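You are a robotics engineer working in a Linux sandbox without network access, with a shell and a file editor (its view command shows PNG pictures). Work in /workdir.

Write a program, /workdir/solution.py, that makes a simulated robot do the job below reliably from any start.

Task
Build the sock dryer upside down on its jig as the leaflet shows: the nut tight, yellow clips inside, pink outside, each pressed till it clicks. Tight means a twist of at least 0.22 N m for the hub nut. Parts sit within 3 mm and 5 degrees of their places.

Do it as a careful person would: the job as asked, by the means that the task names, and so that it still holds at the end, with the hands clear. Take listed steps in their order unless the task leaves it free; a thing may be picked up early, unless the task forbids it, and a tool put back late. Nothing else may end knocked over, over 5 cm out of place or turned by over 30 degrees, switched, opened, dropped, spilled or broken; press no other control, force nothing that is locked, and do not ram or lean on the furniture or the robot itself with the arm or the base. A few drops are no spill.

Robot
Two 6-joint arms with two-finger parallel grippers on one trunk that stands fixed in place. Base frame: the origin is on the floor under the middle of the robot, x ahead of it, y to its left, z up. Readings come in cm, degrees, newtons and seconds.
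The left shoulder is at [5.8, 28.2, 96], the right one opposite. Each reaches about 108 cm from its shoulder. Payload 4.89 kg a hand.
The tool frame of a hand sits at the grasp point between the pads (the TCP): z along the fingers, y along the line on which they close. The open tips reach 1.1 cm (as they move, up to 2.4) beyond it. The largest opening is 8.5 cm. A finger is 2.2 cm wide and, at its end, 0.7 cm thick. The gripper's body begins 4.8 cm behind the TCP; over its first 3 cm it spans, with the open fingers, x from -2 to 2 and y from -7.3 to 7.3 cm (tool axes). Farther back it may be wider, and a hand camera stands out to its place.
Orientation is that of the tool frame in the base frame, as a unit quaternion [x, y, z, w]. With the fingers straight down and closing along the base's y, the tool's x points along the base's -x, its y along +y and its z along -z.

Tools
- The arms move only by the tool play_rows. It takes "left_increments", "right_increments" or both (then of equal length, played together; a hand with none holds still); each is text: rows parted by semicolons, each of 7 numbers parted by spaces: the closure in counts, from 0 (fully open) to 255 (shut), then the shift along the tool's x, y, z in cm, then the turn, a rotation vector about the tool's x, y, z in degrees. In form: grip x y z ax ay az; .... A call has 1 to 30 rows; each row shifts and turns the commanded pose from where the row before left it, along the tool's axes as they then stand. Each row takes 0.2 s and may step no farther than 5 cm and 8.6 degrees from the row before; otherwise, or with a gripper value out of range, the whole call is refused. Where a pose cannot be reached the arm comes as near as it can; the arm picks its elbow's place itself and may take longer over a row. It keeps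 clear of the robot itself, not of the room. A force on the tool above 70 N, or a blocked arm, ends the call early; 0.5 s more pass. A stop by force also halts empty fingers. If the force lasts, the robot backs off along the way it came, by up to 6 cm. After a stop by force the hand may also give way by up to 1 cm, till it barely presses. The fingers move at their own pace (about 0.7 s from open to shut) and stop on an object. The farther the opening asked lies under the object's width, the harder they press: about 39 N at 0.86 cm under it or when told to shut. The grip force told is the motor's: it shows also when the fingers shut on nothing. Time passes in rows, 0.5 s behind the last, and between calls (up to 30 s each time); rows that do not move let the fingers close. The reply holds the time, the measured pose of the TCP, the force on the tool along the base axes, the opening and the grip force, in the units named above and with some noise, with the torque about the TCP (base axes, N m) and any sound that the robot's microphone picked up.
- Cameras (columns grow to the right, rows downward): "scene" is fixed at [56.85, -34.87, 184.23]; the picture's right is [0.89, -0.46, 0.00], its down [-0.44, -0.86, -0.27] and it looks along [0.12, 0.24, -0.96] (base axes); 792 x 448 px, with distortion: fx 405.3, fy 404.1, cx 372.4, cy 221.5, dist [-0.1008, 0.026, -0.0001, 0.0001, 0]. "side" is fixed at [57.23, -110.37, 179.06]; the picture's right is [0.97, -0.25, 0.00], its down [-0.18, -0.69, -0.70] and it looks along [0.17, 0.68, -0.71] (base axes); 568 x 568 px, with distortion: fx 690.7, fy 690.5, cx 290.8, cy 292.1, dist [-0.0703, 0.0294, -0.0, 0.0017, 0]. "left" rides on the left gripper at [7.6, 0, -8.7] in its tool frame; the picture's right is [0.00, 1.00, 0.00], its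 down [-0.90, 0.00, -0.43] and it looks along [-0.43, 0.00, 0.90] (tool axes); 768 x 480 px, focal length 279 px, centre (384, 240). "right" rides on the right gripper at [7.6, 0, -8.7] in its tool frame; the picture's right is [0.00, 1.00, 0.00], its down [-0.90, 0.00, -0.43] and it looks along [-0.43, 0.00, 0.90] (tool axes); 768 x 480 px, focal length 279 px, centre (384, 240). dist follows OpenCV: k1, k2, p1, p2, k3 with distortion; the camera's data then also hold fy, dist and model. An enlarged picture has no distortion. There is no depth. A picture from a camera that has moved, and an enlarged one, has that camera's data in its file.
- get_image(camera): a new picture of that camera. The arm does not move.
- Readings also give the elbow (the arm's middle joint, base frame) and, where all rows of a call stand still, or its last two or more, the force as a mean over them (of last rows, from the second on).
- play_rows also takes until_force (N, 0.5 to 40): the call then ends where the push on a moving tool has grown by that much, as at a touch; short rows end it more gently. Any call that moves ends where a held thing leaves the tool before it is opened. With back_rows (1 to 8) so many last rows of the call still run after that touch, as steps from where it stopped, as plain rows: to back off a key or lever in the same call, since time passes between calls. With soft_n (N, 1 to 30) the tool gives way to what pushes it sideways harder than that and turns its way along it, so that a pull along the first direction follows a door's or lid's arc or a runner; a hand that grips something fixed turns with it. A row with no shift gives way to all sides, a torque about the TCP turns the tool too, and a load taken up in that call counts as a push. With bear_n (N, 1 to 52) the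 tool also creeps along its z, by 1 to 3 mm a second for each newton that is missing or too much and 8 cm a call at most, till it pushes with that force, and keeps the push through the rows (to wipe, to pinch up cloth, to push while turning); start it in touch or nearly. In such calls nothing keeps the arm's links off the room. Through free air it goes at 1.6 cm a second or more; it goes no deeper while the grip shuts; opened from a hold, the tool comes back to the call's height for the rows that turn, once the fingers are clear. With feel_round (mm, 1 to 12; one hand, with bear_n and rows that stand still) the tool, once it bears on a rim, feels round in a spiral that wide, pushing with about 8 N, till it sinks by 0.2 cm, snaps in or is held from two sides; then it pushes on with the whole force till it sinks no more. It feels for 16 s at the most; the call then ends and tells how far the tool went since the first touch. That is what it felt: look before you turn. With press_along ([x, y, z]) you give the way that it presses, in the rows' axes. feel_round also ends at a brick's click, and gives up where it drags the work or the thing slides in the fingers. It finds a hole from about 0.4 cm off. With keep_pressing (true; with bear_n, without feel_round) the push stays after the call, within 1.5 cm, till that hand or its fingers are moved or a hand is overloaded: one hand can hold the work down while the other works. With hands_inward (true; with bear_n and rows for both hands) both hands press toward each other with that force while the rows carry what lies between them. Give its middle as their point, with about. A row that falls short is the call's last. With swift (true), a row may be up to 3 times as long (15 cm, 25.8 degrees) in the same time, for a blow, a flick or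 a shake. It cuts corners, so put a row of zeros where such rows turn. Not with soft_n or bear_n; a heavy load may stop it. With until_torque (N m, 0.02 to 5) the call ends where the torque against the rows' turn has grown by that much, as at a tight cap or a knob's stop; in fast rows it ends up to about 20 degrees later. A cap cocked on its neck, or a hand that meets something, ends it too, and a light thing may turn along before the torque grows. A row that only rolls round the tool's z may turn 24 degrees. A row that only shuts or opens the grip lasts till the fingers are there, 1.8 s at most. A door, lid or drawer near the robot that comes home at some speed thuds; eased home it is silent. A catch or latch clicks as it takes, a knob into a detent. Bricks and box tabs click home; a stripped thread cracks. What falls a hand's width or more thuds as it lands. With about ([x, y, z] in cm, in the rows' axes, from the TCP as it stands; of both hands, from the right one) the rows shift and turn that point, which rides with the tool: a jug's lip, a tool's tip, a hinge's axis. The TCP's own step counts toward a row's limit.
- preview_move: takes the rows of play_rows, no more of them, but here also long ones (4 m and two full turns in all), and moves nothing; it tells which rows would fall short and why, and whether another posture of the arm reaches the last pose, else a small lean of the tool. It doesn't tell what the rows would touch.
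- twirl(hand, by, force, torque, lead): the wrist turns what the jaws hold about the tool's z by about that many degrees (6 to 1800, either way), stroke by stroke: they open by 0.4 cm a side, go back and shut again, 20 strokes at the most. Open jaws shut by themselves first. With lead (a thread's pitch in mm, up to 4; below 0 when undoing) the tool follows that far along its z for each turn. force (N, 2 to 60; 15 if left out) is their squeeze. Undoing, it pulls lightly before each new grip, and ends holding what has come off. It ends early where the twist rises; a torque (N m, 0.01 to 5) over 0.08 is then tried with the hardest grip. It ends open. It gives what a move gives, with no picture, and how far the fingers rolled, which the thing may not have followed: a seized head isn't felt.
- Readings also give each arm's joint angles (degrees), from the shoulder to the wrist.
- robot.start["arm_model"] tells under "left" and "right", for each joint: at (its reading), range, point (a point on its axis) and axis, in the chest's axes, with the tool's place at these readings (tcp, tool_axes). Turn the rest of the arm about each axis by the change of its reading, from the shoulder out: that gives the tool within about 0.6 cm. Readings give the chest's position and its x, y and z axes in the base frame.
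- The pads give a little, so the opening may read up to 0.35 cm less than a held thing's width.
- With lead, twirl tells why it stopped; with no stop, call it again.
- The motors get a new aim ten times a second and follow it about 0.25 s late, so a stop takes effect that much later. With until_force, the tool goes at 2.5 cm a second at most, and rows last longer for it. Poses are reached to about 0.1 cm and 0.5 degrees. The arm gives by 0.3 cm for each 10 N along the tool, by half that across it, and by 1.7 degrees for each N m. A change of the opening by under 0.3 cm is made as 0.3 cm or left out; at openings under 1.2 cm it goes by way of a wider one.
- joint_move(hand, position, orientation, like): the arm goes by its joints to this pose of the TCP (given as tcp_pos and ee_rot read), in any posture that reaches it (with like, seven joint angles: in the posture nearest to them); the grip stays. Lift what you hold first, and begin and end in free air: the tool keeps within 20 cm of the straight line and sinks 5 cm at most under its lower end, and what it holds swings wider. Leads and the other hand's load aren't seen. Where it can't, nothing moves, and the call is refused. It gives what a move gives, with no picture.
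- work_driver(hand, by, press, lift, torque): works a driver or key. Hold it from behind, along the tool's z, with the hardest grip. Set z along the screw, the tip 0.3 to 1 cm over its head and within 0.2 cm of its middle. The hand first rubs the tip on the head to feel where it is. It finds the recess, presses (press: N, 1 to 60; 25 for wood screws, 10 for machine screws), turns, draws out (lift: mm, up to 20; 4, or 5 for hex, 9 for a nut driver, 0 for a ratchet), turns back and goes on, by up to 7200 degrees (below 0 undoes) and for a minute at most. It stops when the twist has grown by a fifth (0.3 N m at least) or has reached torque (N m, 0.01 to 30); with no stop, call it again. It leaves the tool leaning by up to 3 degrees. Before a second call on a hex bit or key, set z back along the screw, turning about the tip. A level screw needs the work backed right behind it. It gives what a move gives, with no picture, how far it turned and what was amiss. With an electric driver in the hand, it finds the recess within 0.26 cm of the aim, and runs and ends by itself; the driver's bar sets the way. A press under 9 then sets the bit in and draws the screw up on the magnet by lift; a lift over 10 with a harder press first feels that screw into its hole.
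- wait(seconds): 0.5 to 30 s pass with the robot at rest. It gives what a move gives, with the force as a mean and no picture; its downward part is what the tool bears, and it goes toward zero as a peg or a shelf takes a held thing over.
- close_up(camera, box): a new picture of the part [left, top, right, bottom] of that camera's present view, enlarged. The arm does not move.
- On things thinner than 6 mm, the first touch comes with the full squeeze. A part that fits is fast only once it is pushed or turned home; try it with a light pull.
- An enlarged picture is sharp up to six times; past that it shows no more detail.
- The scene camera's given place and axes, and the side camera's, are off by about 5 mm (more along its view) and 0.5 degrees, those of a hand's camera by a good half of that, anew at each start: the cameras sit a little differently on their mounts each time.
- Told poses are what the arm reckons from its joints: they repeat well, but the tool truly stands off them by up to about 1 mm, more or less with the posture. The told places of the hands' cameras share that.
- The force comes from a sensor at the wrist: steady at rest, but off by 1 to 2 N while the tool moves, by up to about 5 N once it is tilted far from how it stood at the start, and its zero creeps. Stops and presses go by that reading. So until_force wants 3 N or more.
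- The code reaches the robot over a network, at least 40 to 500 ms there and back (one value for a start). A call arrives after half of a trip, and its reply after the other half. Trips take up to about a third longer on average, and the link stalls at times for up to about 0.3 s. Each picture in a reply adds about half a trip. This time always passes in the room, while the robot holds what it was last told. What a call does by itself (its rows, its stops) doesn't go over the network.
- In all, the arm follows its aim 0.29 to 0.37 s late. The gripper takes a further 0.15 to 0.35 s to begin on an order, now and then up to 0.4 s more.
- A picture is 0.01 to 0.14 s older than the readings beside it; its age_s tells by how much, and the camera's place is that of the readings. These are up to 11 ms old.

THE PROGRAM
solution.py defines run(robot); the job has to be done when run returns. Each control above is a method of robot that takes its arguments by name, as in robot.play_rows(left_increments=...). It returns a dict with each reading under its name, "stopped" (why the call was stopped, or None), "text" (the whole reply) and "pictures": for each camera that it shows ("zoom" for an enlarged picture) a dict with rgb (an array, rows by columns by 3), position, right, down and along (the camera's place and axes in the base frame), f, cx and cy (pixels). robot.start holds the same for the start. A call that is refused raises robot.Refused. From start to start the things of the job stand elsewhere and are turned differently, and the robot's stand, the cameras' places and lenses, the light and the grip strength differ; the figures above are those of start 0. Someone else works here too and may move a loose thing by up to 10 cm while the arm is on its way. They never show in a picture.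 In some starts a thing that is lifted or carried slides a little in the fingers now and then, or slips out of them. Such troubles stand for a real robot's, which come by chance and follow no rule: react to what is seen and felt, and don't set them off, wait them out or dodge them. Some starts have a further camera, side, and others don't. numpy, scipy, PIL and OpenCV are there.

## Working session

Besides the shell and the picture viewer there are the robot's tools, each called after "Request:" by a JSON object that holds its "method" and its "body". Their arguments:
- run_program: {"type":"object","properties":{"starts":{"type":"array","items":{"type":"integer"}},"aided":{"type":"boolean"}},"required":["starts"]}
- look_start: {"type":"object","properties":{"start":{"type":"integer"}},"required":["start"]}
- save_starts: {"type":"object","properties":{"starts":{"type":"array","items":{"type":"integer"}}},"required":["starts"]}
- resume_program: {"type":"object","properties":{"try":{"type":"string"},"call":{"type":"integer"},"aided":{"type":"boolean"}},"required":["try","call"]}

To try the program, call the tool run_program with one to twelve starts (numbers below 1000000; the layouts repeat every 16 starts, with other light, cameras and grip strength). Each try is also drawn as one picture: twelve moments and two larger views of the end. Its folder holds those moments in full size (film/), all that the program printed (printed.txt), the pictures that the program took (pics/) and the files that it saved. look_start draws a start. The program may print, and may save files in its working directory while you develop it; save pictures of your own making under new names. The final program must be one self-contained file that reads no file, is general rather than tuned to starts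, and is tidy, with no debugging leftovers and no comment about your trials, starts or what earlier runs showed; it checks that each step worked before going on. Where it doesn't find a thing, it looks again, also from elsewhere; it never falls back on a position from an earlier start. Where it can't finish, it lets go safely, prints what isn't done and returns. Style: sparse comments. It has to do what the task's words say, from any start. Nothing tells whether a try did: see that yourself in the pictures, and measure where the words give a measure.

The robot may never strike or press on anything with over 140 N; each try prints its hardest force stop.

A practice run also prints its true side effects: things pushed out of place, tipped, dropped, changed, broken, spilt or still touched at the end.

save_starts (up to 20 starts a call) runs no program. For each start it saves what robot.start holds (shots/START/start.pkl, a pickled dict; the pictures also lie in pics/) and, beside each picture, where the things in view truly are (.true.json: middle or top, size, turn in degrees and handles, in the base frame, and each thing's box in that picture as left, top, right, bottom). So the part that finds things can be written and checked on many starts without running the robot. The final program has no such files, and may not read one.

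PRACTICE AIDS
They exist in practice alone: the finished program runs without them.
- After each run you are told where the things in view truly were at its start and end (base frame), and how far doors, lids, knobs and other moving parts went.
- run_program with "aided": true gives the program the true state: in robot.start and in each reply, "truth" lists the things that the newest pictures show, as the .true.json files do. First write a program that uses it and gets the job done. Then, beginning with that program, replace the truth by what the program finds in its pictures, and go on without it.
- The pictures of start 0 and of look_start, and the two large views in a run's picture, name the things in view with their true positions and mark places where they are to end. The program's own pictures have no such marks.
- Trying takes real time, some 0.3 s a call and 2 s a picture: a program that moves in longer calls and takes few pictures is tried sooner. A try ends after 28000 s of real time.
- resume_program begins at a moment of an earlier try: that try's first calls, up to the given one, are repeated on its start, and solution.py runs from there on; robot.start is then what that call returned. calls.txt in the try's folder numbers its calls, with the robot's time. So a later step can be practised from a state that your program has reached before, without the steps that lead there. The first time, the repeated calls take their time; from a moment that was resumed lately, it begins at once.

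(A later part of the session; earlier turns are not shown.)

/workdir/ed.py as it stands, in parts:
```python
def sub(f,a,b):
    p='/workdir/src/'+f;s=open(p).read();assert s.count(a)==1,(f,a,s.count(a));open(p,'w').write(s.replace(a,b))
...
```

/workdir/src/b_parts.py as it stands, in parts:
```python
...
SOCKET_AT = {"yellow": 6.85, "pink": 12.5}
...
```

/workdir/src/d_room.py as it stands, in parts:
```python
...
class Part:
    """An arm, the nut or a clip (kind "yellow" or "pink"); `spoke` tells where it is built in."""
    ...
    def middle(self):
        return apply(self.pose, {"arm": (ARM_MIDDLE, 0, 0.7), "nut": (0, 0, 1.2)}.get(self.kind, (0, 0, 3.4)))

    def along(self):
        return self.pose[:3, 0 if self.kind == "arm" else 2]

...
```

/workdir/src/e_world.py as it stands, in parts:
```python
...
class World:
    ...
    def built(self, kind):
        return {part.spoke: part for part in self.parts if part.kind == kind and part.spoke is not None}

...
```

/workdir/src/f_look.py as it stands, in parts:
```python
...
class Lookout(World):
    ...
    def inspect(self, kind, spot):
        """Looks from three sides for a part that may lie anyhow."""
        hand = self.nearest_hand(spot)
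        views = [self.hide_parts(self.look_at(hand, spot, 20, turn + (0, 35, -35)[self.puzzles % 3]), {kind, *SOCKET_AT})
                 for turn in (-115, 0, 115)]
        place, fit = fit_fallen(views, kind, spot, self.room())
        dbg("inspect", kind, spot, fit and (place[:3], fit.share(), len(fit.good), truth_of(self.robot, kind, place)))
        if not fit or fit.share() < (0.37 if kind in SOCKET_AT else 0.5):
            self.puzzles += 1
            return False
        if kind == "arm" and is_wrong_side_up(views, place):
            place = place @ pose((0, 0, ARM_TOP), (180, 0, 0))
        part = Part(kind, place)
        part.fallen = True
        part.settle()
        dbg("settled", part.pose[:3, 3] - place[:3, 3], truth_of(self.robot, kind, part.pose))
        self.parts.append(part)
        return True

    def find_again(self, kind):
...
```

```bash
cd /workdir; cat src/b_search.py src/c_hand.py
```

```text
# ---------------------------------------------------------------- searching the table

WORK_MIDDLE, WORK_HALF = (85.0, 0.0), (42.0, 80.0)


def tint(rgb, name):
    """How much of the named colour each pixel has, from 0 to 1."""
    r, g, b = np.moveaxis(rgb, -1, 0)
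    mean = (r + g + b) / 3 + 10
    if name == "white":
        return np.log(np.minimum(np.minimum(r, g), b) + 10)
    amount, low, high = {"teal": (np.minimum(g, b) - r - 0.7 * np.abs(b - g), 0.05, 0.3),
                         "wood": (r - b, 0.12, 0.35),
                         "yellow": (np.minimum(1.5 * g - 0.5 * r - b, 2 * (r - b)), 0.2, 0.42),
                         "pink": (r + b - 2 * g, 0.25, 0.55)}[name]
    return np.clip((amount / mean - low) / (high - low), 0, 1)


def hexagon(u, v):
    return np.max([np.abs(u * x + v * y) for x, y, _ in map(heading, (0, 60, 120))], 0) - PLATE_HALF


def rectangle(half_u, half_v):
    return lambda u, v: np.maximum(np.abs(u) - half_u, np.abs(v) - half_v)


class Overhead:
    """Pictures redrawn as seen from above, on a level plane at the given height."""

    CELL = 0.25

    def __init__(self, views, height, middle=WORK_MIDDLE, half=WORK_HALF):
        axes = [np.arange(middle[k] - half[k], middle[k] + half[k], self.CELL) for k in (0, 1)]
        self.points = np.stack(np.meshgrid(*axes, [height], indexing="ij"), -1)[:, :, 0]
        self.seen = np.array([view.shows(view.project(self.points)) & (apply(inv(view.camera), self.points)[..., 2] > 2)
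                              for view in views])
        self.rgb = np.array([view.sample(view.project(self.points)) for view in views])

    def amount(self, colour):
        seen = self.seen.sum(0)
        amount = np.sum(tint(self.rgb, colour) * self.seen, 0) / np.maximum(seen, min(2, len(self.seen)))
        if colour == "white" and seen.any():
            amount[seen == 0] = np.median(amount[seen > 0])
        return amount.astype(np.float32)

    def search(self, colour, shape, yaws, least, apart, inner=2.0, gap=0.4, outer=1.0):
        """Places (score, pose) where a shape has more of the colour than its surroundings, the best first.

        `shape` gives the distance outside its outline for coordinates along and across it.
        """
        amount, grid = self.amount(colour), np.arange(-100, 101) * self.CELL
        x, y = np.meshgrid(grid, grid, indexing="ij")
        scores = []
        for yaw in yaws:
            c, s, _ = heading(yaw)
            outside = shape(c * x + s * y, c * y - s * x)
            rim, ring = (outside > -inner) & (outside < -0.1), (outside > gap) & (outside < gap + outer)
            size = int(np.abs(np.argwhere(ring) - 100).max())
            kernel = (rim / rim.sum() - ring / ring.sum())[100 - size:101 + size, 100 - size:101 + size]
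            scores.append(cv2.filter2D(amount, -1, kernel.astype(np.float32), borderType=cv2.BORDER_REPLICATE))
        best, turn, found = np.max(scores, 0), np.argmax(scores, 0), []
        while best.max() > least and len(found) < 30:
            cell = np.unravel_index(np.argmax(best), best.shape)
            place = flat(*self.points[cell][:2], TABLE, yaws[turn[cell]])
            found.append((float(best[cell]), place))
            local = apply(inv(place), self.points)
            best[shape(local[..., 0], local[..., 1]) < apart] = -1
        return found


LEVEL = (1, 1, 0.02, 0.05, 0.05, 5)
COARSE, FINE = (1.2, 0.6, 0.3, 0.15), (0.4, 0.2, 0.1, 0.06)


def fit_pose(views, edges, guess, spread=LEVEL, reaches=FINE, frame=None):
    """Fits a pose; `edges` is a table, or gives one for a pose in a camera's frame.

    `spread` tells how far the guess may be off along and round the axes of `frame`, or else its own.
    """
    frame = guess if frame is None else frame
    inner = inv(frame) @ guess
    items = [(view, edges(inv(view.camera) @ guess) if callable(edges) else edges,
              lambda x, outer=inv(view.camera) @ frame: outer @ pose(x[:3], x[3:]) @ inner) for view in views]
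    fit = Fit(items, np.zeros(6), spread, reaches)
    return frame @ pose(fit.x[:3], fit.x[3:]) @ inner, fit


def rating(kind, place, fit):
    """How well a fit agrees with its pictures. A clip's peg must show its colour."""
    score = np.sum(fit.good) - 1.5 * np.sum(~fit.good)
    if kind in SOCKET_AT:
        score += 15 * max(clip_shows(view, place, kind, (0.1, 0.4)).min() for view, _, _ in fit.items)
    return score


def coloured_area(view, part):
    """The area within a part's outline that shows its colour, less the area that doesn't."""
    inside = np.zeros_like(view.hidden)
    cv2.fillConvexPoly(inside, cv2.convexHull(view.project(part.surface()).astype(np.int32)), 1)
    scale = view.focal[0] / np.linalg.norm(view.camera[:3, 3] - part.middle())
    return np.sum(2 * tint(view.smooth[inside > view.hidden], COLOUR[part.kind]) - 1) / scale ** 2


def best_fit(views, kind, guesses, spread, frame_of, rounds=(COARSE, FINE), edges=None, rate=rating):
    """Fits a part from each of some rough guesses, and gives the best pose with its fit."""
    fits = []
    for guess in guesses:
        for reaches in rounds:
            guess, fit = fit_pose(views, edges or part_edges(kind), guess, spread, reaches, frame_of(guess))
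        fits.append((guess, fit))
    return max(fits, key=lambda entry: rate(kind, *entry), default=(None, None))


def arm_outline(local):
    """An arm's outline from any side, with the holes that face the camera."""
    eye = inv(local)[:3, 3] - (ARM_MIDDLE, 0, 0.6)
    above = eye[2] / np.linalg.norm(eye)
    holes = tagged(ARM_EDGES, *(HOLE, BORE) * int(abs(above) > 0.4))
    holes[:, 2] *= above > 0
    return np.vstack([ARM_SOLID.outline(local, TEAL), holes])


def part_edges(kind, without=None):
    def arm(local):
        _, side, height = inv(local)[:3, 3]
        return ARM_EDGES if height > abs(side) else arm_outline(local)

    def clip(local):
        table = CLIP_SOLID.outline(local, YELLOW if kind == "yellow" else PINK)
        return table[table[:, 18] != without]

    return {"arm": arm, "nut": NUT_EDGES}.get(kind, clip)


def search_jig(view):
    found = Overhead([view], TABLE + PLATE_TOP).search("wood", hexagon, range(-30, 30, 3), 0.5, 10)
    return [place for _, place in found]


def search_blocks(view):
    found = Overhead([view], TABLE + BLOCK_TOP).search("wood", rectangle(*BLOCK_HALF), range(0, 180, 6), 0.55, 4, inner=5)
    return [place for _, place in found]


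def search_leaflet(view):
    def foot(u, v):
        return np.maximum(np.where(u > 4, u, -u), np.abs(v) - LEAFLET_HALF)

    found = Overhead([view], TABLE).search("white", foot, range(-45, 46, 3), 0.15, 4, inner=3)
    return [place for _, place in found]


def search_arms(view, height=TABLE, **region):
    plan = Overhead([view], height + 0.9, **region)
    found = plan.search("teal", rectangle(ARM_END - ARM_MIDDLE, ARM_HALF), range(0, 180, 3), 0.5, 0.6, gap=0.5, outer=2.0)
    return [(score, place @ flat(-ARM_MIDDLE, 0, height - TABLE)) for score, place in found]


def search_nuts(view, height=TABLE, **region):
    plan = Overhead([view], height + NUT_FLANGE, **region)
    found = plan.search("white", lambda u, v: np.hypot(u, v) - NUT_RADIUS, [0], 0.2, 3, inner=4, gap=0.7)
    return [(score, raised(place, height - TABLE)) for score, place in found]


def clip_shows(view, place, kind, heights=(2.5, 3.5, 4.5, 5.5)):
    """How much of a clip's colour there is at points along its axis."""
    return tint(view.sample(view.project(apply(place, [(0, 0, z) for z in heights]))), kind)


def is_wrong_side_up(views, place):
    """Whether the collars that ring an arm's sockets on its top face are on the other face than a pose says."""
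    radii, ripples = np.arange(0.55, 1.1, 0.04), {1: [], -1: []}
    for view in views:
        for x in SOCKET_AT.values():
            eye = apply(inv(place), view.camera[:3, 3]) - (x, 0, 0.6)
            face = 1 if eye[2] > 0 else -1
            for way in (0, 180):
                arcs = [[(x, 0, 0.6 + 0.65 * face) + r * heading(way + a) for a in range(-20, 21, 10)] for r in radii]
                uv = view.project(apply(place, arcs))
                if abs(eye[2]) > 0.6 * np.linalg.norm(eye) and view.shows(uv, 2).all():
                    light = np.log(view.sample(uv)[..., 1:].mean((1, 2)) + 5)
                    ripples[face].append(np.ptp(light - np.polyval(np.polyfit(radii, light, 1), radii)))
    face = max(ripples, key=lambda face: len(ripples[face]))
    dbg("collars", face, np.round(ripples[face], 2))
    return len(ripples[face]) > 1 and (np.median(ripples[face]) > 0.04) != (face == 1)


def search_spots(view, kind):
    """Points over the table where something may be such a part, however it lies."""
    if kind == "nut":
        return [place[:3, 3] for _, place in search_nuts(view)[:8]]
    plan = Overhead([view], TABLE + 1.5)
    mask = ndimage.binary_opening(plan.amount(COLOUR[kind]) > 0.5, np.ones((2, 2)))
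    labels, count = ndimage.label(ndimage.binary_closing(mask, iterations=2))
    patches = sorted((plan.points[labels == k + 1] for k in range(count)), key=len, reverse=True)
    return [patch.mean(0) for patch in patches if 1.5 < len(patch) * plan.CELL ** 2 < 45]


def carve(views, kind, near):
    """A frame at the middle of the lump that has the part's colour in all views, with x along it."""
    axes = [near[0] + np.arange(-12, 12, 0.3), near[1] + np.arange(-12, 12, 0.3), TABLE + np.arange(0, 9, 0.3)]
    points = np.stack(np.meshgrid(*axes, indexing="ij"), -1)
    seen, coloured = 0, 0
    for view in views:
        uv = view.project(points)
        seen += view.shows(uv).astype(int)
        coloured += view.shows(uv) & (tint(view.sample(uv), COLOUR[kind]) > 0.4)
    filled = (seen >= 2) & (coloured == seen)
    labels, count = ndimage.label(ndimage.binary_dilation(filled, iterations=2))
    lumps = [lump for lump in (points[filled & (labels == k + 1)] for k in range(count)) if len(lump) >= 40]
    if not lumps:
        return None
    lump = max(lumps, key=lambda lump: len(lump) / (16 + np.sum((lump.mean(0) - near)[:2] ** 2)))
    middle = lump.mean(0)
    along = np.linalg.svd(lump - middle, full_matrices=False)[2][0]
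    middle += along * np.mean(np.percentile((lump - middle) @ along, (1, 99)))
    yaw, slope = np.degrees([np.arctan2(along[1], along[0]), np.arcsin(along[2])])
    return flat(*middle, yaw) @ pose(turn=(0, -slope, 0))


def level_bar(views, kind, near):
    """A frame like that of `carve`, for a part that lies level: where the views agree best on a bar of its colour."""
    shape = rectangle(ARM_END - ARM_MIDDLE if kind == "arm" else CLIP_TOP / 2, ARM_HALF)
    found = [(score, raised(place, height)) for height in np.arange(0.8, 4.5, 0.5) for score, place
             in Overhead(views, TABLE + height, near, (9, 9)).search(COLOUR[kind], shape, range(0, 180, 6), 0.2, 20)]
    return max(found, key=lambda entry: entry[0], default=(0, None))[1]


def ways_to_lie(kind, axis):
    """Poses of an arm or a clip that has its middle at the origin of `axis` and its length along x."""
    ends = [axis, axis @ flat(0, 0, 0, 180)]
    if kind == "arm":
        return [T @ pose(turn=(roll, 0, 0)) @ flat(-ARM_MIDDLE, 0, -0.6) for T in ends for roll in range(0, 360, 45)]
    return [T @ pose(turn=(0, 90, 0)) @ flat(0, 0, -CLIP_TOP / 2, roll) for T in ends for roll in range(0, 180, 30)]


def fit_fallen(views, kind, near, room):
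    """The pose and the fit of a part that lies anyhow near a point. One of the views may mislead."""
    def rate(kind, place, fit):
        areas = [coloured_area(view, Part(kind, place)) for view in views if kind in COLOUR]
        return rating(kind, place, fit) + 10 * len(fit.items) / len(views) * sum(areas)

    def fit(views, guesses):
        return best_fit(views, kind, guesses, (1, 1, 1, 15, 15, 15), lambda guess: pose(Part(kind, guess).middle()),
                        edges=arm_outline if kind == "arm" else None, rate=rate)

    if kind == "nut":
        return fit(views, [place for height in (0, 1.4, 2.8)
                           for _, place in search_nuts(views[0], TABLE + height, middle=near, half=(8, 8))[:2]])
    more = [] if kind == "arm" else [view.without_shadows() for view in views]
    axes = [carve(views, kind, near), level_bar(views, kind, near)]
    axes += [carve([view for view in views if view is not left_out], kind, near) for left_out in views]
    found = []
    for axis in axes:
        if axis is not None and not any(entry[1].share() > 0.55 for entry in found):
            place, _ = fit(views, ways_to_lie(kind, axis) + ways_to_lie(kind, flat(*axis[:3, 3], yaw_of(axis))))
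            entry = fit(views + more, ways_to_lie(kind, place @ inv(ways_to_lie(kind, np.eye(4))[0])))
            if room.admits(Part(kind, entry[0])):
                found.append(entry)
    return max(found, key=lambda entry: rate(kind, *entry), default=(None, None))


# ---------------------------------------------------------------- the robot

SHOULDER_X, SHOULDER_Y, SHOULDER_Z = 6.0, 42.0, 96.0
ARM_LENGTH, WRIST_SIDE, WRIST_AHEAD, HAND_LENGTH = 81.7, 13.4, 10.0, 24.22
ROLL_LIMIT = 168.0
FINGER_HALF, TIP_THICKNESS = 1.1, 0.7
SHUT, WIDE = 0.0, 8.5
STIFFNESS = np.array([50.0, 50.0, 18.0])  # N for each cm that the tool is held back from its aim


class Trouble(Exception):
    """A step didn't work as it should."""


def finger_reach(opening):
    return np.sqrt(32.6 - (opening / 2 - 0.6) ** 2) - 3.3


def hand_balls(opening):
    """The hand as balls (x, y, z, radius) in the tool frame."""
    inner, tip = opening / 2, finger_reach(opening)
    balls = [(0, 0, z, 4.0) for z in (-8.8, -12, -15, -18, -21)]
    balls += [(8.4, 0, -9.8, 2.2), (5.2, 0, -11, 1.6), (-4, 0, -10, 2.2)]
    for sign in (1, -1):
        balls += [(x, sign * (inner + 0.35), tip - 0.35, 0.35) for x in (-0.75, 0, 0.75)]
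        balls += [(x, sign * (inner + 0.65), tip - back, 0.65) for x in (-0.5, 0.5) for back in (1.2, 2.2, 3.2)]
        balls += [(x, sign * (inner + 1.2), tip - 4.7, 1.3) for x in (-0.7, 0.7)]
        balls += [(0, sign * (inner / 2 + 2.8), -4.6, 2.0), (0, sign * 5.2, -7, 2.1)]
    return np.array(balls, float)


def finger_corners(opening):
    """Corners of the convex pieces of the fingers and the palm, in the tool frame."""
    inner, tip = opening / 2, finger_reach(opening)
    yield [(x, y, z) for x in (-2.2, 2.2) for y in (-7.3, 7.3) for z in (-4.7, -7)]
    for sign in (1, -1):
        yield [(x, sign * (inner + y), tip - back) for x in (-1.2, 1.2)
               for y, back in ((-0.05, -0.1), (0.8, -0.1), (1.4, 0.6), (1.4, 4), (-0.05, 4))]
        yield [(x, sign * y, z) for x in (-2, 2)
               for y, z in ((inner, tip - 4), (inner + 2.5, tip - 4), (7.3, -6), (1, -6))]


def posture(side, T):
    """The reach left over, the last joint's angle and the wrist's points for a tool pose."""
    sign = 1 if side == "left" else -1
    shoulder = np.array([SHOULDER_X, sign * SHOULDER_Y, SHOULDER_Z])
    wrist = T[:3, 3] - HAND_LENGTH * T[:3, 2] - shoulder
    azimuth = np.arctan2(wrist[1], wrist[0]) + sign * np.arcsin(WRIST_SIDE / max(np.hypot(*wrist[:2]), 20))
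    across = np.array([-np.sin(azimuth), np.cos(azimuth), 0.0])
    z = T[:3, 2]
    ahead = np.array([-z[2] * across[1], z[2] * across[0], z[0] * across[1] - z[1] * across[0]])
    ahead /= np.linalg.norm(ahead)
    inner = wrist - WRIST_AHEAD * ahead
    outer = inner + sign * WRIST_SIDE * across
    roll = np.degrees(np.arctan2(T[:3, 1] @ ahead, -T[:3, 0] @ ahead))
    return ARM_LENGTH - np.linalg.norm(outer), roll, np.array([wrist, inner, outer]) + shoulder


def reaches(side, T, spare=0.7):
    left_over, roll, _ = posture(side, T)
    return left_over > spare and abs(roll) < ROLL_LIMIT


def within_reach(side, T, spare=0.3):
    """The pose, drawn toward the shoulder as far as is needed."""
    for _ in range(6):
        left_over, _, points = posture(side, T)
        if left_over >= spare:
            break
        inward = np.array([SHOULDER_X, SHOULDER_Y if side == "left" else -SHOULDER_Y, points[2, 2]]) - points[2]
        T = shifted(T, (spare - left_over + 0.05) * inward / np.linalg.norm(inward))
    return T


def line(side, start, goal, step):
    """Poses along a straight line; the last joint turns the way that its range allows."""
    swing = np.cross(start[:3, 2], goal[:3, 2])
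    swing *= np.degrees(np.arccos(np.clip(start[:3, 2] @ goal[:3, 2], -1, 1))) / max(np.linalg.norm(swing), 1e-9)
    roll_from, roll_to = posture(side, start)[1], posture(side, goal)[1]

    def between(share):
        T = within_reach(side, pose(start[:3, 3] + share * (goal[:3, 3] - start[:3, 3]),
                                    rot(share * swing) @ start[:3, :3]), 0.1)
        missing = roll_from + share * (roll_to - roll_from) - posture(side, T)[1]
        return T @ pose(turn=(0, 0, missing))

    count = max(1, int(np.ceil(distance(start, goal) / step)), int(abs(roll_to - roll_from) / 30))
    while True:
        poses = [between((k + 1) / count) for k in range(count - 1)] + [goal]
        pairs = list(zip([start] + poses, poses))
        turns = [np.linalg.norm(turn_between(a, b)) for a, b in pairs]
        if max(turns) < 8.3 and max(distance(a, b) for a, b in pairs) < 4.9:
            return poses
        if count > 500:
            raise Trouble("no smooth way for the hand")
        count = max(count + 1, int(sum(turns) / 8.3))


class Hand:
    def __init__(self, robot, side):
        self.robot, self.side = robot, side
        self.sign = 1 if side == "left" else -1
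        self.rest = tool((40, 38 * self.sign, 104))
        self.opening = WIDE
        self.part = self.held = self.jig = None
        self.correction = np.eye(4)
        self.heard, self.free_force = "", np.zeros(3)
        self.read(robot.start)
        view = View(robot.start["pictures"][side])
        self.focal, self.centre = view.focal[0], view.centre + 0.5
        self.mounts = [inv(self.pose) @ view.told]

    def read(self, reply):
        self.pose = pose(reply[self.side + "_tcp_pos"],
                         Rotation.from_quat(reply[self.side + "_ee_rot"]).as_matrix())
        self.force = np.array(reply[self.side + "_wrist_force"], float)
        self.torque = np.array(reply[self.side + "_ft_torque"], float)
        self.width = reply[self.side + "_gripper_width"]
        self.stopped, self.text = reply.get("stopped"), reply["text"]
        self.heard += " ".join(line for line in self.text.splitlines() if line.startswith("heard"))

    def wait(self):
        self.read(self.robot.wait(seconds=0.5))

    def play(self, poses, **options):
        """Goes through the poses, one row each. Returns False if the move was stopped."""
        counts = int(round(np.clip(255 * (1 - self.opening / 8.53), 0, 255)))
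        rows, last = [], self.pose
        for T in poses:
            step = np.concatenate([apply(inv(last), T[:3, 3]), turn_between(last, T)])
            rows.append(" ".join([str(counts)] + [f"{value:.4f}" for value in step]))
            last = T
        for first in range(0, len(rows), 30):
            self.read(self.robot.play_rows(**{self.side + "_increments": ";".join(rows[first:first + 30])}, **options))
            if self.stopped:
                return False
        return True

    def move(self, *goals, step=4.0, settle=0, **options):
        poses, last = [], self.pose
        for goal in goals:
            poses += [last] * bool(poses) + line(self.side, last, goal, step)
            last = goal
        return self.play(poses + [last] * settle, **options)

    def rise(self, height, **options):
        return self.move(within_reach(self.side, raised(self.pose, height), 0.1), **options)

    def contact(self):
        """A frame where the pads hold a part, with y along their closing and x level."""
        closing = self.pose[:3, 1]
        level = np.cross(closing, UP) / np.linalg.norm(np.cross(closing, UP))
        return pose(apply(self.pose, (0, 0, finger_reach(self.width) - 0.6)),
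                    np.column_stack([level, closing, np.cross(level, closing)]))

    def downward(self):
        return (-self.pose[2, :3]).round(3).tolist()

    def is_at_rest(self):
        return distance(self.pose, self.rest) < 1

    def is_empty(self):
        return self.width < 0.5

    def push(self):
        """The force on the tool, less what it read in free air."""
        return self.force - self.free_force

    def ease(self):
        """Takes the push off."""
        self.play([shifted(self.pose, 0.9 * self.push() / STIFFNESS)] * 2)

    def set_opening(self, opening):
        self.opening = opening
        self.play([self.pose] * 2)

    def look(self, at=None, size=None):
        """A picture from the hand's camera; with `at`, enlarged to about `size` cm around that point."""
        if size is None:
            picture = self.robot.get_image(camera=self.side)["pictures"][self.side]
        else:
            local = apply(inv(self.pose @ self.mount() @ self.correction), at)
            half = np.clip(0.5 * size * self.focal / local[2] * np.array([1.6, 1.0]), (64, 40), self.centre)
            middle = np.clip(self.centre + self.focal * local[:2] / local[2], half, 2 * self.centre - half)
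            box = [int(v) for v in np.concatenate([middle - half, middle + half])]
            picture = self.robot.close_up(camera=self.side, box=box)["pictures"]["zoom"]
        view = View(picture, self.correction)
        self.mounts.append(inv(self.pose) @ view.told)
        self.pose = view.told @ inv(self.mount())
        for corners in finger_corners(self.width):
            view.hide(apply(self.pose, corners))
        return view

    def mount(self):
        turn = Rotation.from_matrix([T[:3, :3] for T in self.mounts]).mean().as_matrix()
        return pose(np.median([T[:3, 3] for T in self.mounts], 0), turn)
```

```bash
cd /workdir; cat src/d_room.py src/e_world.py src/dev_rec.py; cat t1.py t2.py t7.py t9.py mk.sh fin.py
```

```text
# ---------------------------------------------------------------- keeping clear

def box(T, middle, half, radius=0.0):
    """A box in the frame T, grown sideways by a radius."""
    return T @ pose(middle), half, radius


def slab(T, half, top, radius=0.0):
    return box(T, (0, 0, top - 2), (*half, 2), radius)


# Parts lying along x on a level top: a clip on a flat face or on a lever, an arm upright, on a side or on its back.
CLIP_LYING = [flat(0, 0, height) @ pose(turn=(0, pitch, 0)) @ flat(0, 0, 0, roll)
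              for height, pitch, rolls in ((CLIP_HALF, 90, (90, -90)), (1.22, 97.3, (0, 180))) for roll in rolls]
ARM_LYING = [flat(0, 0, height) @ pose(turn=(roll, 0, 0)) @ flat(0, 0, -0.6)
             for height, roll in ((0.6, 0), (0.7, 90), (0.7, -90), (0.8, 180))]


class Part:
    """An arm, the nut or a clip (kind "yellow" or "pink"); `spoke` tells where it is built in."""

    def __init__(self, kind, place):
        self.kind, self.pose, self.spoke, self.fallen = kind, place, None, False

    def middle(self):
        return apply(self.pose, {"arm": (ARM_MIDDLE, 0, 0.7), "nut": (0, 0, 1.2)}.get(self.kind, (0, 0, 3.4)))

    def along(self):
        return self.pose[:3, 0 if self.kind == "arm" else 2]

    def corners(self, margin):
        if self.kind == "arm":
            corners = [(x, y, z) for x in (ARM_START, ARM_END) for y in (-ARM_HALF, ARM_HALF) for z in (0, COLLAR_TOP)]
        elif self.kind == "nut":
            corners = rings((NUT_RADIUS, 0), (NUT_RADIUS, NUT_FLANGE), (KNOB_RADIUS, NUT_TOP))
        else:
            corners = [(i * half, k * CLIP_HALF, z) for half, z in ((0.4, 0), *CLIP_OUTLINE) for i in (1, -1) for k in (1, -1)]
        return (np.array(corners)[:, None] + margin * np.vstack([np.eye(3), -np.eye(3)])).reshape(-1, 3)

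    def surface(self):
        """Points along the long edges of an arm or a clip, in the base frame."""
        if self.kind == "arm":
            sections = [(x, y, z) for x in np.linspace(ARM_START, ARM_END, 30) for y in (-ARM_HALF, ARM_HALF) for z in (0, ARM_TOP)]
        else:
            halves, heights = zip((0.25, 0), (0.6, PEG_LENGTH), *CLIP_OUTLINE)
            sections = [(i * np.interp(z, heights, halves), k * min(CLIP_HALF, 0.25 + z / 2), z)
                        for z in np.linspace(0, CLIP_TOP, 23) for i in (1, -1) for k in (1, -1)]
        return apply(self.pose, sections)

    def resting(self):
        """How the part would best be laid on the table, its middle over the origin."""
        if self.kind == "nut":
            return np.eye(4)
        middle, ways = (ARM_MIDDLE, ARM_LYING) if self.kind == "arm" else (CLIP_TOP / 2, CLIP_LYING)
        return flat(-middle, 0, 0) @ max(ways, key=lambda T: T[2, :3] @ self.pose[2, :3])

    def settle(self):
        """Gives a part that lies on a level top the height and the lean that this means."""
        under = self.pose @ inv(self.resting())
        for top in TABLE + np.array([0, PLATE_TOP, BLOCK_TOP]):
            if lean_of(under) < 3 and abs(under[2, 3] - top) < 0.3:
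                self.pose = flat(*under[:2, 3], top, yaw_of(under)) @ self.resting()

    def boxes(self):
        if self.kind == "arm":
            return [box(self.pose, (ARM_MIDDLE, 0, 0.7), (ARM_END - ARM_MIDDLE, ARM_HALF, 0.7))]
        if self.kind == "nut":
            return [box(self.pose, (0, 0, top / 2), (0, 0, top / 2), radius)
                    for top, radius in ((NUT_FLANGE, NUT_RADIUS), (NUT_TOP, KNOB_RADIUS))]
        return [box(self.pose, (0, 0, 2.7), (0.92, CLIP_HALF, 1.7)), box(self.pose, (0, 0, 5.6), (0.62, CLIP_HALF, 1.2))]

    def balls(self):
        if self.kind == "arm":
            return np.array([(x, 0, 0.7, 0.75) for x in np.linspace(0, 13, 14)])
        if self.kind == "nut":
            return np.array([(*at, 0.4) for at in rings((2.9, 0.4), count=16) + rings((1.5, 0.4), count=8)])
        return np.array([(0, 0, 0.3, 0.3)] + [(0, 0, z, 0.9) for z in (2, 3.3, 4.6, 5.9)])


def placed(T, balls):
    return np.column_stack([apply(T, balls[:, :3]), balls[:, 3]])


class Room:
    def __init__(self, boxes):
        self.turns = np.array([T[:3, :3] for T, _, _ in boxes])
        self.middles = np.array([T[:3, 3] for T, _, _ in boxes])
        self.halves = np.array([half for _, half, _ in boxes], float)
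        self.radii = np.array([radius for _, _, radius in boxes])

    def gaps(self, balls):
        local = (balls[None, :, :3] - self.middles[:, None]) @ self.turns
        x, y, z = np.moveaxis(np.abs(local) - self.halves[:, None], -1, 0)
        side = np.hypot(np.maximum(x, 0), np.maximum(y, 0)) + np.minimum(np.maximum(x, y), 0) - self.radii[:, None]
        away = np.hypot(np.maximum(side, 0), np.maximum(z, 0)) + np.minimum(np.maximum(side, z), 0)
        return away.min(0) - balls[:, 3]

    def gap(self, balls):
        return float(self.gaps(balls).min())

    def admits(self, part):
        """Whether a part can be where it seems to be. A peg may be in a hole, and an arm in a slot of the hub."""
        points = part.surface()
        body, slack = (points, 1.2) if part.kind == "arm" else (points[4 * 4:], 0.6)
        return points[:, 2].min() > TABLE - 0.4 and self.gap(np.column_stack([body, np.zeros(len(body))])) > -slack

    def clearance(self, side, T, balls):
        """The gap round a tool pose, for balls in the tool frame and the wrist."""
        wrist = np.column_stack([posture(side, T)[2], np.full(3, 6.5)])
        return self.gap(np.vstack([placed(T, balls), wrist]))

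    def nothing_between(self, T, opening):
        """Whether the fingers can shut at a tool pose without catching anything of the room."""
        tip = finger_reach(opening)
        between = [(x, y, tip - back, 0) for x in (-1, -0.5, 0, 0.5, 1) for back in (0.05, 0.6, 1.5)
                   for y in np.linspace(0.15 - opening / 2, opening / 2 - 0.15, 7)]
        return self.gap(placed(T, np.array(between))) > 0

    def route(self, side, start, goal, balls, margin=1.2):
        """Waypoints of a low way that keeps clear."""
        ends = [self.clearance(side, T, balls) for T in (start, goal)]
        level, best = max(start[2, 3], goal[2, 3]), (-np.inf, None)
        for lift, back in ((0, 0), (1.5, 0), (3, 0), (5, 0), (6.5, 0), (8, 0), (3, 8), (8, 8), (12, 0), (8, 16), (16, 16)):
            tops = [within_reach(side, shifted(T, (-back, 0, level + lift - T[2, 3]))) for T in (start, goal)]
            stops = [start] + [T for T, end in zip(tops, (start, goal)) if distance(T, end) > 0.3] + [goal]
            spare = np.inf
            for a, b in zip(stops, stops[1:]):
                for T in line(side, a, b, 1.2):
                    need = min(margin, *(gap - 0.15 + 0.1 * np.hypot(*(T - end)[:2, 3])
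                                         for gap, end in zip(ends, (start, goal))))
                    spare = min(spare, self.clearance(side, T, balls) - need)
            if spare >= 0:
                return stops[1:]
            best = max(best, (spare, stops[1:]), key=lambda entry: entry[0])
        if best[0] < -margin / 2:
            raise Trouble("no clear way for the hand")
        return best[1]


# ---------------------------------------------------------------- grips

HOVER = {"arm": 3.0, "nut": 3.5, "yellow": 4.8, "pink": 4.8}
OPENING = {"arm": 2.4, "nut": 5.2, "yellow": 2.8, "pink": 2.8}
HELD_WIDTH = {"arm": 2 * ARM_HALF, "nut": 2 * KNOB_RADIUS, "yellow": 2 * CLIP_HALF, "pink": 2 * CLIP_HALF}


def tip_corners(width, opening):
    """The fingertips' outer corners, as far out as they come while they shut from an opening to a width."""
    return [(i * FINGER_HALF, k * (opening / 2 + TIP_THICKNESS), finger_reach(width)) for i in (1, -1) for k in (1, -1)]


def fingertips(kind):
    return tip_corners(HELD_WIDTH[kind], OPENING[kind])


def pinch(x, floor, kind, yaw, tilt, roll=0.0):
    """A grip at x on a part's axis, with the lowest corner of the fingertips at the height `floor`."""
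    T = tool((0, 0, 0), yaw, tilt, roll)
    contact = apply(T, (0, 0, finger_reach(HELD_WIDTH[kind]) - 0.6))
    return shifted(T, (x - contact[0], -contact[1], floor - apply(T, fingertips(kind))[:, 2].min()))


def overlap(grip):
    """How much of a clip's length the pads cover."""
    x, _, z = apply(inv(grip), np.outer(np.arange(1.8, CLIP_TOP, 0.05), UP)).T
    return 0.05 * np.sum((np.abs(x) < FINGER_HALF) & (z < finger_reach(2 * CLIP_HALF) - 0.1))


def grips(kind):
    """Tool poses in a part's frame, each with a cost that grows the less plain the grip is."""
    if kind == "arm":
        spots = ((4.0, 0), (9.7, 1), (2.8, 1.5), (6.0, 1), (12.5, 2.5))
        return [(abs(tilt) / 10 + abs(roll) / 2 + extra + (yaw == 180) * 0.8, inv(T) @ pinch(x, 0.15, kind, yaw, tilt, roll))
                for T in ARM_LYING for x, extra in (spots if 45 > lean_of(T) else spots[:3]) for yaw in (0, 180)
                for tilt in (0, 10, -10, 20, -20, 30, -30, 40, -40) for roll in (0, 6, -6, 12, -12, 18, -18)]
    if kind == "nut":
        return [(tilt / 5, pinch(0, NUT_FLANGE + 0.15, kind, yaw, tilt))
                for yaw in range(0, 360, 15) for tilt in (0, 10, 20, 30, 38, 45)]
    standing = [(abs(tilt - 10) / 8 + (tilt < 0), tool((0, 0, 5.8), yaw, tilt)) for yaw in (0, 180) for tilt in range(-35, 36, 5)]
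    lying = [(5 + extra + abs(tilt) / 30 + abs(roll) / 3, inv(T) @ pinch(x, 0.15, kind, yaw, tilt, roll))
             for T in CLIP_LYING for x, extra in ((3.8, 0), (2.8, 0.5), (4.8, 1.5)) for yaw in (0, 180)
             for tilt in (0, 15, -15, 30, -30, 42, 50, 57) for roll in (0, 6, -6, 12, -12)]
    return standing + [(cost + 2 * max(0.0, 1.3 - overlap(grip)), grip) for cost, grip in lying if overlap(grip) > 0.6]


def swept(T, opening, points):
    """Those of the points that the pads would meet along the line on which they close."""
    x, _, z = apply(inv(T), points).T
    return points[(np.abs(x) < FINGER_HALF - 0.15) & (z < finger_reach(opening) - 0.2)]


def tight_pinches(room, part):
    """Ways (pose, opening, no step), the plainest first, to lift an arm or a clip however it lies."""
    surface, middle, along = part.surface(), part.middle(), part.along()
    level = along if abs(along[2]) < 0.7 else part.pose[:3, 0]
    spots = np.arange(-6, 7, 1.5) if part.kind == "arm" else np.arange(-3.8, 4, 0.7)
    ways = [(spot, skew) for spot in spots for skew in range(-36, 37, 12)] + [(0, skew) for skew in (80, 90, 100)]
    options = [(abs(spot) / 2 + min(abs(skew), 36) / 12 + abs(tilt) / 30 + abs(roll) / 10, spot, skew + flip, tilt, roll)
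               for spot, skew in ways for flip in (0, 180) for tilt in range(-45, 46, 15) for roll in range(-27, 28, 9)]
    for depth, (_, spot, skew, tilt, roll) in itertools.product((0.42, 0.05), sorted(options)):
        at = middle + spot * along
        T = tool(at, bearing(level) + skew, tilt, roll)
        x, y, z = apply(inv(T), surface).T
        y = y[(np.abs(x) < FINGER_HALF + 0.3) & (z < 1.5)]
        width = np.ptp(y)
        if width < 2.45:
            T = T @ flat(0, (y.max() + y.min()) / 2, 0.3 - finger_reach(width))
            T = raised(T, at[2] - depth - apply(T, tip_corners(width, width + 0.7))[:, 2].min())
            touched = swept(T, width, surface) @ T[:3, 1]
            if len(touched) > 3 and np.ptp(touched) > max(0.4, width - 0.9) and room.nothing_between(T, width + 0.7):
                yield T, width + 0.7, np.zeros(3)


def ways_out(room, part):
    """Level steps by which a part can slide, those that leave the most room round it first."""
    surface = part.surface()

    def gaps(step, height):
        return room.gaps(np.column_stack([surface + step + height * UP, np.zeros(len(surface))]))

    steps = [length * heading(yaw) for length in (2.5, 5) for yaw in range(0, 360, 15)]
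    steps = [step for step in steps
             if min(gaps(share * step, 0.3).min() for share in (0.2, 0.4, 0.7, 1)) > min(0.0, gaps(0, 0.3).min()) - 0.1]
    return sorted(steps, key=lambda step: 0.02 * np.linalg.norm(step) - gaps(step, 0.8).mean())


def rakes(room, part):
    """Ways (pose, opening, step), the best first, in which one finger draws a part into the open."""
    surface, itself = part.surface(), Room(part.boxes())
    options = sorted((abs(aside) + abs(tilt) / 20 + abs(opening - 5.5) / 5, aside, tilt, flip, opening)
                     for aside in (0, 0.4, -0.4, 0.8, -0.8) for tilt in range(-32, 33, 8)
                     for flip in (90, -90) for opening in (3.5, 5.5, 8))
    for step in ways_out(room, part):
        way = step / np.linalg.norm(step)
        rear = surface[surface @ way < np.min(surface @ way) + 0.15]
        low = max(surface[:, 2].min() + 0.12, rear[:, 2].min() - 0.45)
        for _, aside, tilt, flip, opening in options:
            T = tool(rear.mean(0) + (opening / 2 - 0.45) * way, bearing(way) + flip, tilt)
            T = T @ flat(aside, 0, -finger_reach(opening))
            T = raised(T, low - apply(T, tip_corners(opening, opening))[:, 2].min())
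            if len(swept(T, opening, rear)) and itself.gap(placed(T, hand_balls(opening))) > -0.05:
                yield T, opening, step


def firm(kind, grip):
    """Whether a grip will do for turning the nut or pressing a clip home."""
    if kind in SOCKET_AT:
        return abs(grip[1, 1]) > 0.99 and grip[2, 2] < -0.77 and grip[2, 3] > 5
    return kind == "arm" or grip[2, 2] < -0.995


GRIPS = {kind: sorted(grips(kind), key=lambda entry: entry[0]) for kind in OPENING}


# ---------------------------------------------------------------- what lies where, and plans

class World:
    def __init__(self):
        self.jig = self.leaflet = None
        self.blocks, self.parts = [], []

    def of_kind(self, kind):
        return [part for part in self.parts if part.kind == kind]

    def loose(self, kind):
        return [part for part in self.parts if part.kind == kind and part.spoke is None]

    def built(self, kind):
        return {part.spoke: part for part in self.parts if part.kind == kind and part.spoke is not None}

    def room(self, without=None):
        """The table counts as a little lower than it is, as fingertips must come close to it."""
        boxes = [slab(self.jig, (60, 120), -0.85),
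                 slab(self.jig, (0, 0), HUB_TOP, HUB_RADIUS), slab(self.jig, (0, 0), STUD_TOP, STUD_RADIUS),
                 slab(self.jig @ flat(6.7, 0, 0), (0.4, 1.2), 1.9), slab(self.jig @ flat(6, 0, 0), (2.5, HOOK_WIRE), 1.5)]
        boxes += [slab(self.jig @ flat(HOOK_MIDDLE, 0, 0, yaw) @ flat(HOOK_RADIUS, 0, 0), (HOOK_WIRE, 0.8), 1.5)
                  for yaw in range(-160, 100, 32)]
        for spoke in SPOKES[:3]:
            boxes += [slab(self.jig @ flat(0, 0, 0, spoke - 30), (PLATE_HALF, PLATE_HALF / np.sqrt(3)), PLATE_TOP),
                      slab(self.jig @ flat(0, 0, 0, spoke), (16.2, 0.68), RIB_TOP)]
        boxes += [slab(block, BLOCK_HALF, BLOCK_TOP) for block in self.blocks]
        if self.leaflet is not None:
            boxes += [box(self.leaflet @ pose(turn=(0, LEAFLET_LEAN, 0)), (4, 0, LEAFLET_LENGTH / 2),
                          (4, LEAFLET_HALF, LEAFLET_LENGTH / 2 + 0.5), 0.6)]
        return Room(boxes + [piece for part in self.parts if part is not without for piece in part.boxes()])

    def seats(self, kind, jig, spoke):
        """The poses in which a part is in its place."""
        if kind == "arm":
            return [jig @ flat(0, 0, 0, spoke) @ flat(PIN_CIRCLE, 0, RIB_TOP)]
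        if kind == "nut":
            return [jig @ flat(0, 0, RIB_TOP + ARM_TOP, yaw) for yaw in range(0, 360, 30)]
        arm = jig @ inv(self.jig) @ self.built("arm")[spoke].pose
        return [arm @ flat(SOCKET_AT[kind], 0, COLLAR_TOP - PEG_LENGTH, yaw) for yaw in (0, 180)]

    def meetings(self, part, sign):
        """Poses in which a hand can hold out an arm so that the other hand gets it a quarter turn nearer to upright."""
        places = [self.jig @ pose((-8, 0, 7), (-45 * sign, 0, 0)) @ flat(0, 0, -0.7, yaw) @ part.resting() for yaw in (0, 180)]
        return [place for place in places if place[:3, 2] @ (0, -sign, 1) > -0.7]

    def holes(self):
        return [block @ flat(x, y, BLOCK_TOP - PEG_LENGTH) for block in self.blocks for x, y in BLOCK_HOLES]

    def free_holes(self, part):
        """Holes and sockets in which a clip can stand for a new grip."""
        places = [hole @ flat(0, 0, 0, yaw) for hole in self.holes() for yaw in range(0, 360, 45 if part.fallen else 180)]
        if not part.fallen:
            places += [seat for spoke in self.built("arm") for seat in self.seats(part.kind, self.jig, spoke)]
        room = self.room(without=part)
        return [place for place in places if room.gap(placed(place, part.balls()[1:]) + (0, 0, 0.8, 0)) > 0.5]

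    def free_table(self, part, resting):
        """Places on the table where a part can be put down with room round it."""
        room, found = self.room(without=part), []
        for x in np.arange(-14, 8, 3.5):
            for y in np.arange(-49, 50, 3.5):
                for yaw in range(0, 360, 90):
                    place = self.jig @ flat(x, y, 0, yaw) @ resting
                    balls = placed(place, part.balls())
                    if apply(inv(self.jig), balls[:, :3])[:, 0].min() > -18 and room.gap(balls + (0, 0, 2.1, 2.0)) > 0.4:
                        found.append(place)
        return found


def awkwardness(room, side, T, kind):
    """The cost of gripping or letting go at a tool pose; endless where that can't be done."""
    if T[2, 2] > -0.45 or not reaches(side, T) or not reaches(side, raised(T, HOVER[kind]), 0.3):
        return np.inf
    if apply(T, fingertips(kind))[:, 2].min() < TABLE + 0.05:
        return np.inf
    gap = room.clearance(side, T, hand_balls(OPENING[kind]))
    return np.inf if gap < 0.15 else 6 * max(0.0, 0.7 - gap) + max(0.0, 1.5 - gap) / 2


def goal_costs(room, side, kind, grip, goals):
    """What each of the goals (pairs of a pose and a spoke, or None for a stand) costs with a grip."""
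    for place, spoke in goals:
        yield awkwardness(room, side, place @ grip, kind) if spoke is None or firm(kind, grip) else np.inf


def best_goal(room, side, part, grip, goals):
    costs = [cost + distance(place @ grip, part.pose @ grip) / 15
             for cost, (place, _) in zip(goal_costs(room, side, part.kind, grip, goals), goals)]
    return (min(costs), goals[int(np.argmin(costs))]) if goals else (np.inf, None)


def best_grip(room, side, part, goals, limit=np.inf):
    """The cost, the grip and the goal for moving a part in one go."""
    best = (limit, None, None)
    for cost, grip in GRIPS[part.kind]:
        if cost >= best[0] or cost >= 5 and part.kind in SOCKET_AT and not part.fallen:
            break
        cost += awkwardness(room, side, part.pose @ grip, part.kind)
        if cost < best[0] and (not part.fallen or room.nothing_between(part.pose @ grip, OPENING[part.kind])):
            more, goal = best_goal(room, side, part, grip, goals)
            if cost + more < best[0]:
                best = (cost + more, grip, goal)
    return best


def stepping_stones(room, part, places, goals):
    """Those of the places from which a hand can take a part on to one of its goals, which are given by side."""
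    usable = [(side, grip) for side in goals for cost, grip in GRIPS[part.kind] if (cost <= 3 or part.kind in SOCKET_AT)
              and any(more < 4.5 for more in goal_costs(room, side, part.kind, grip, goals[side]))]
    found = []
    for place in sorted(places, key=lambda place: distance(place, part.pose)):
        if len(found) < 40 and any(awkwardness(room, side, place @ grip, part.kind) < 4.5 for side, grip in usable):
            found.append((place, None))
    return found

import pickle, time, traceback
np.set_printoptions(suppress=True, linewidth=200, precision=3)
_log = open('log.txt', 'w')
def wrap(a): return (a + 180.0) % 360.0 - 180.0
def dbg(*a):
    _log.write(' '.join(str(round(float(v), 3)) if isinstance(v, (float, np.floating)) else str(v) for v in a) + '\n'); _log.flush()
class Rec:
    def __init__(s, robot):
        s._r = robot; s.start = robot.start; s.Refused = robot.Refused; s.log = []; s.n = 0
    def __getattr__(s, n):
        f = getattr(s._r, n)
        def g(**k):
            r = f(**k); s.n += 1
            s.log.append((n, k, {a: b for a, b in r.items()}))
            if 'truth' in r: s.truth = r['truth']
            extra = [l for l in r['text'].split('\n') if not l.startswith(('left_', 'right_', 'chest', 't: ', 'taken', 'truth')) and 'joints allow' not in l and 'times; it has' not in l]
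            h = 'left' if 'left_increments' in k or k.get('hand') == 'left' else 'right'
            if 't' in r:
                dbg('   #%d' % s.n, n[:5], h[0], 't', r['t'], r[h + '_tcp_pos'], 'F', r[h + '_wrist_force'], 'M', r[h + '_ft_torque'], 'w', r[h + '_gripper_width'], r[h + '_grasp_force'], {a: b for a, b in k.items() if 'incr' not in a and a != 'hand'} or '', extra or '')
            else: dbg('   #%d' % s.n, n, k.get('camera'))
            return r
        return g
    def save(s): pickle.dump((s.start, s.log), open('log.pkl', 'wb'))
def truth_of(robot, kind, T):
    tr = getattr(robot, '__dict__', {}).get('truth')
    if not tr: return ''
    things = tr['things'] if isinstance(tr, dict) else tr
    mid = Part(kind, T).middle()
    c = [x for x in things if kind in x['name']]
    if not c: return 'T:none'
    x = min(c, key=lambda x: np.linalg.norm(mid - x['centre']))
    return 'T:est-true %s yaw %.1f tilt %.1f/%s' % ((mid - x['centre']).round(2), wrap(2 * (yaw_of(T) - x['yaw'])) / 2, lean_of(T), x['tilt'])
def checkpoint(job):
    import copy
    r = job.robot; job.robot = None
    for h in job.hands: h.robot = None
    d = {k: v for k, v in job.__dict__.items() if k not in ('hands', 'parts', 'overview')}
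    d['parts'] = [dict(p.__dict__) for p in job.parts]
    d['hands'] = [{**h.__dict__, 'part': job.parts.index(h.part) if h.part else None} for h in job.hands]
    pickle.dump(d, open('state_%d.pkl' % r.n, 'wb'))
    job.robot = r
    for h in job.hands: h.robot = r
    dbg('checkpoint', r.n)
def restore(robot, blob):
    import base64
    d = pickle.loads(base64.b64decode(blob)); job = Job.__new__(Job); job.last_seen = {}; job.overview = None; job.__dict__.update(d); job.doubts = []; job.swings = []; job.tried = []; job.puzzles = 0; job.fumbled = False; job.straight_with = d.get("straight_with", 0); job.robot = robot
    job.parts = []
    for x in d['parts']:
        p = Part.__new__(Part); p.fallen = False; p.__dict__.update(x); job.parts.append(p)
    job.hands = []
    for x in d['hands']:
        h = Hand.__new__(Hand); h.__dict__.update(x); h.robot = robot; h.part = None if x['part'] is None else job.parts[x['part']]; job.hands.append(h)
    for h in job.hands: h.read(robot.start)
    job.overview = View(robot.get_image(camera='scene')['pictures']['scene']); job.overview.camera = job.scene_shift @ job.overview.told
    return job
def run(robot):
    robot = Rec(robot)
    try: main(robot)
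    except SystemExit: print('exit')
    except Exception: dbg(traceback.format_exc()); print(traceback.format_exc()[-300:])
    robot.save()
def main(robot):
    job=Job(robot)
    job.build();job.finish()
def main(robot):
    job=restore(robot,STATE)
    job.recover()
    job.build();job.finish()
def main(robot):
    job=restore(robot,STATE)
    n=job.built_count()
    left=job.steps_left
    job.steps_left=lambda: left() if job.built_count()==n else []
    global checkpoint
    cp=checkpoint
    def checkpoint(j):
        f=j.steps_left; del j.steps_left; cp(j); j.steps_left=f
    job.recover()
    job.build()
def droppy(job, seed, chance):
    rng=np.random.default_rng(seed); pick=job.pick
    def pick2(hand, part, grip):
        was=part.fallen
        pick(hand,part,grip); kind=part.kind
        if not was and rng.random()<chance.get(kind,0):
            for _ in range(50):
                r=rng.uniform(2,14)*heading(rng.uniform(0,360)); h=rng.uniform(0,3)
                if rng.random()<0.25: r=(hand.pose[:3,3]-job.jig[:3,3])*rng.uniform(0.4,1)
                T=raised(hand.pose,1.5); T[:2,3]=job.jig[:2,3]+r[:2]
                T=pose(T[:3,3],rot((0,0,rng.uniform(-60,60)))@T[:3,:3])
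                balls=np.vstack([hand_balls(2.8),placed(hand.held,hand.part.balls())])
                for k in range(20):
                    if job.room(hand.part).clearance(hand.side,T,balls)>1.2: break
                    T=raised(T,0.7)
                T=raised(T,h)
                if reaches(hand.side,T): break
            job.go(hand,T); dbg('DROP',kind,r,T[2,3]); way=heading(rng.uniform(0,360))*rng.uniform(0.3,1.5)
            hand.opening=OPENING[kind]; hand.play([shifted(hand.pose,k*way) for k in range(1,5)])
            hand.set_opening(SHUT)
            raise Trouble('dropped')
    job.pick=pick2
    global checkpoint
    cp=checkpoint
    def checkpoint(j):
        del j.pick; cp(j); j.pick=pick2
def main(robot):
    job=Job(robot)
    droppy(job,int(abs(robot.start['left_tcp_pos'][0])*100),dict(arm=.5,nut=.6,yellow=.3,pink=.4))
    job.build();job.finish()
#!/bin/bash
# usage: mk.sh main.py [state.pkl]
cd /workdir
cat src/[a-z]_*.py src/dev_rec.py > solution.py
if [ -n "$2" ]; then echo "STATE='$(base64 -w0 $2)'" >> solution.py; fi
cat $1 >> solution.py
python3 -m py_compile solution.py
import ast,glob,subprocess
src=''.join(open(f).read() for f in sorted(glob.glob('/workdir/src/[a-z]_*.py')))
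drop=set()
for node in ast.walk(ast.parse(src)):
    if isinstance(node,ast.Expr):
        v=node.value.body if isinstance(node.value,ast.IfExp) else node.value
        if isinstance(v,ast.Call) and isinstance(v.func,ast.Name) and v.func.id in('dbg','checkpoint'): drop|=set(range(node.lineno,node.end_lineno+1))
out=''.join(l for i,l in enumerate(src.splitlines(True),1) if i not in drop)
out+='''

def run(robot):
    job = Job(robot)
    try:
        job.build()
    finally:
        job.finish()
'''
assert 'dbg' not in out and 'truth' not in out and 'checkpoint' not in out
open('/workdir/final.py','w').write(out); compile(out,'final','exec')
tree=ast.parse(out)
import re,collections
words=collections.Counter(re.findall(r'[A-Za-z_]\w*',out))
names={n.name for n in ast.walk(tree) if isinstance(n,(ast.FunctionDef,ast.ClassDef))}|{n.id for n in ast.walk(tree) if isinstance(n,ast.Name)}|{n.attr for n in ast.walk(tree) if isinstance(n,ast.Attribute) and isinstance(n.ctx,ast.Store)}|{a.arg for n in ast.walk(tree) if isinstance(n,ast.arguments) for a in n.args}
print('lines',out.count('\n'),'once:',sorted(n for n in names if words[n]==1),'longest',max(map(len,out.splitlines())), 'over 130:',sum(len(l)>130 for l in out.splitlines()))
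```

```bash
cd /workdir; cp -r src src_bak8; cat > /tmp/e.py <<'EOF'
from ed import *
sub('src/f_look.py','''        part = Part(kind, place)
        part.fallen = True
''','''        part = Part(kind, place)
        for other in self.built(kind).values():
            apart = np.linalg.norm(other.middle() - part.middle())
            if apart < (3 if kind in SOCKET_AT else 0.9) and abs(other.along() @ part.along()) > 0.95:
                return False
        part.fallen = True
''')
EOF
cat ed.py; PYTHONPATH=. python3 /tmp/e.py; grep -n "apart" src/f_look.py; ./mk.sh t2.py runs/042_start12/state_1115.pkl
```

```text
def sub(f,a,b):
    p='/workdir/src/'+f;s=open(p).read();assert s.count(a)==1,(f,a,s.count(a));open(p,'w').write(s.replace(a,b))
def between(f,a,b,new):
    p='/workdir/src/'+f;s=open(p).read();i=s.index(a);j=s.index(b,i) if b else len(s);open(p,'w').write(s[:i]+new+s[j:])
Traceback (most recent call last):
  File "/tmp/e.py", line 2, in <module>
    sub('src/f_look.py','''        part = Part(kind, place)
    ~~~^^^^^^^^^^^^^^^^^^^^^^^^^^^^^^^^^^^^^^^^^^^^^^^^^^^^
            part.fallen = True
            ^^^^^^^^^^^^^^^^^^
    ...<5 lines>...
            part.fallen = True
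            ^^^^^^^^^^^^^^^^^^
    ''')
    ^^^^
  File "/workdir/ed.py", line 2, in sub
    p='/workdir/src/'+f;s=open(p).read();assert s.count(a)==1,(f,a,s.count(a));open(p,'w').write(s.replace(a,b))
                          ~~~~^^^
FileNotFoundError: [Errno 2] No such file or directory: '/workdir/src/src/f_look.py'
```

```bash
cd /workdir; sed -i "s#'src/f_look.py'#'f_look.py'#" /tmp/e.py; PYTHONPATH=. python3 /tmp/e.py; grep -n "apart" src/f_look.py; ./mk.sh t2.py runs/042_start12/state_1115.pkl
```

```text
178:            apart = np.linalg.norm(other.middle() - part.middle())
179:            if apart < (3 if kind in SOCKET_AT else 0.9) and abs(other.along() @ part.along()) > 0.95:
```

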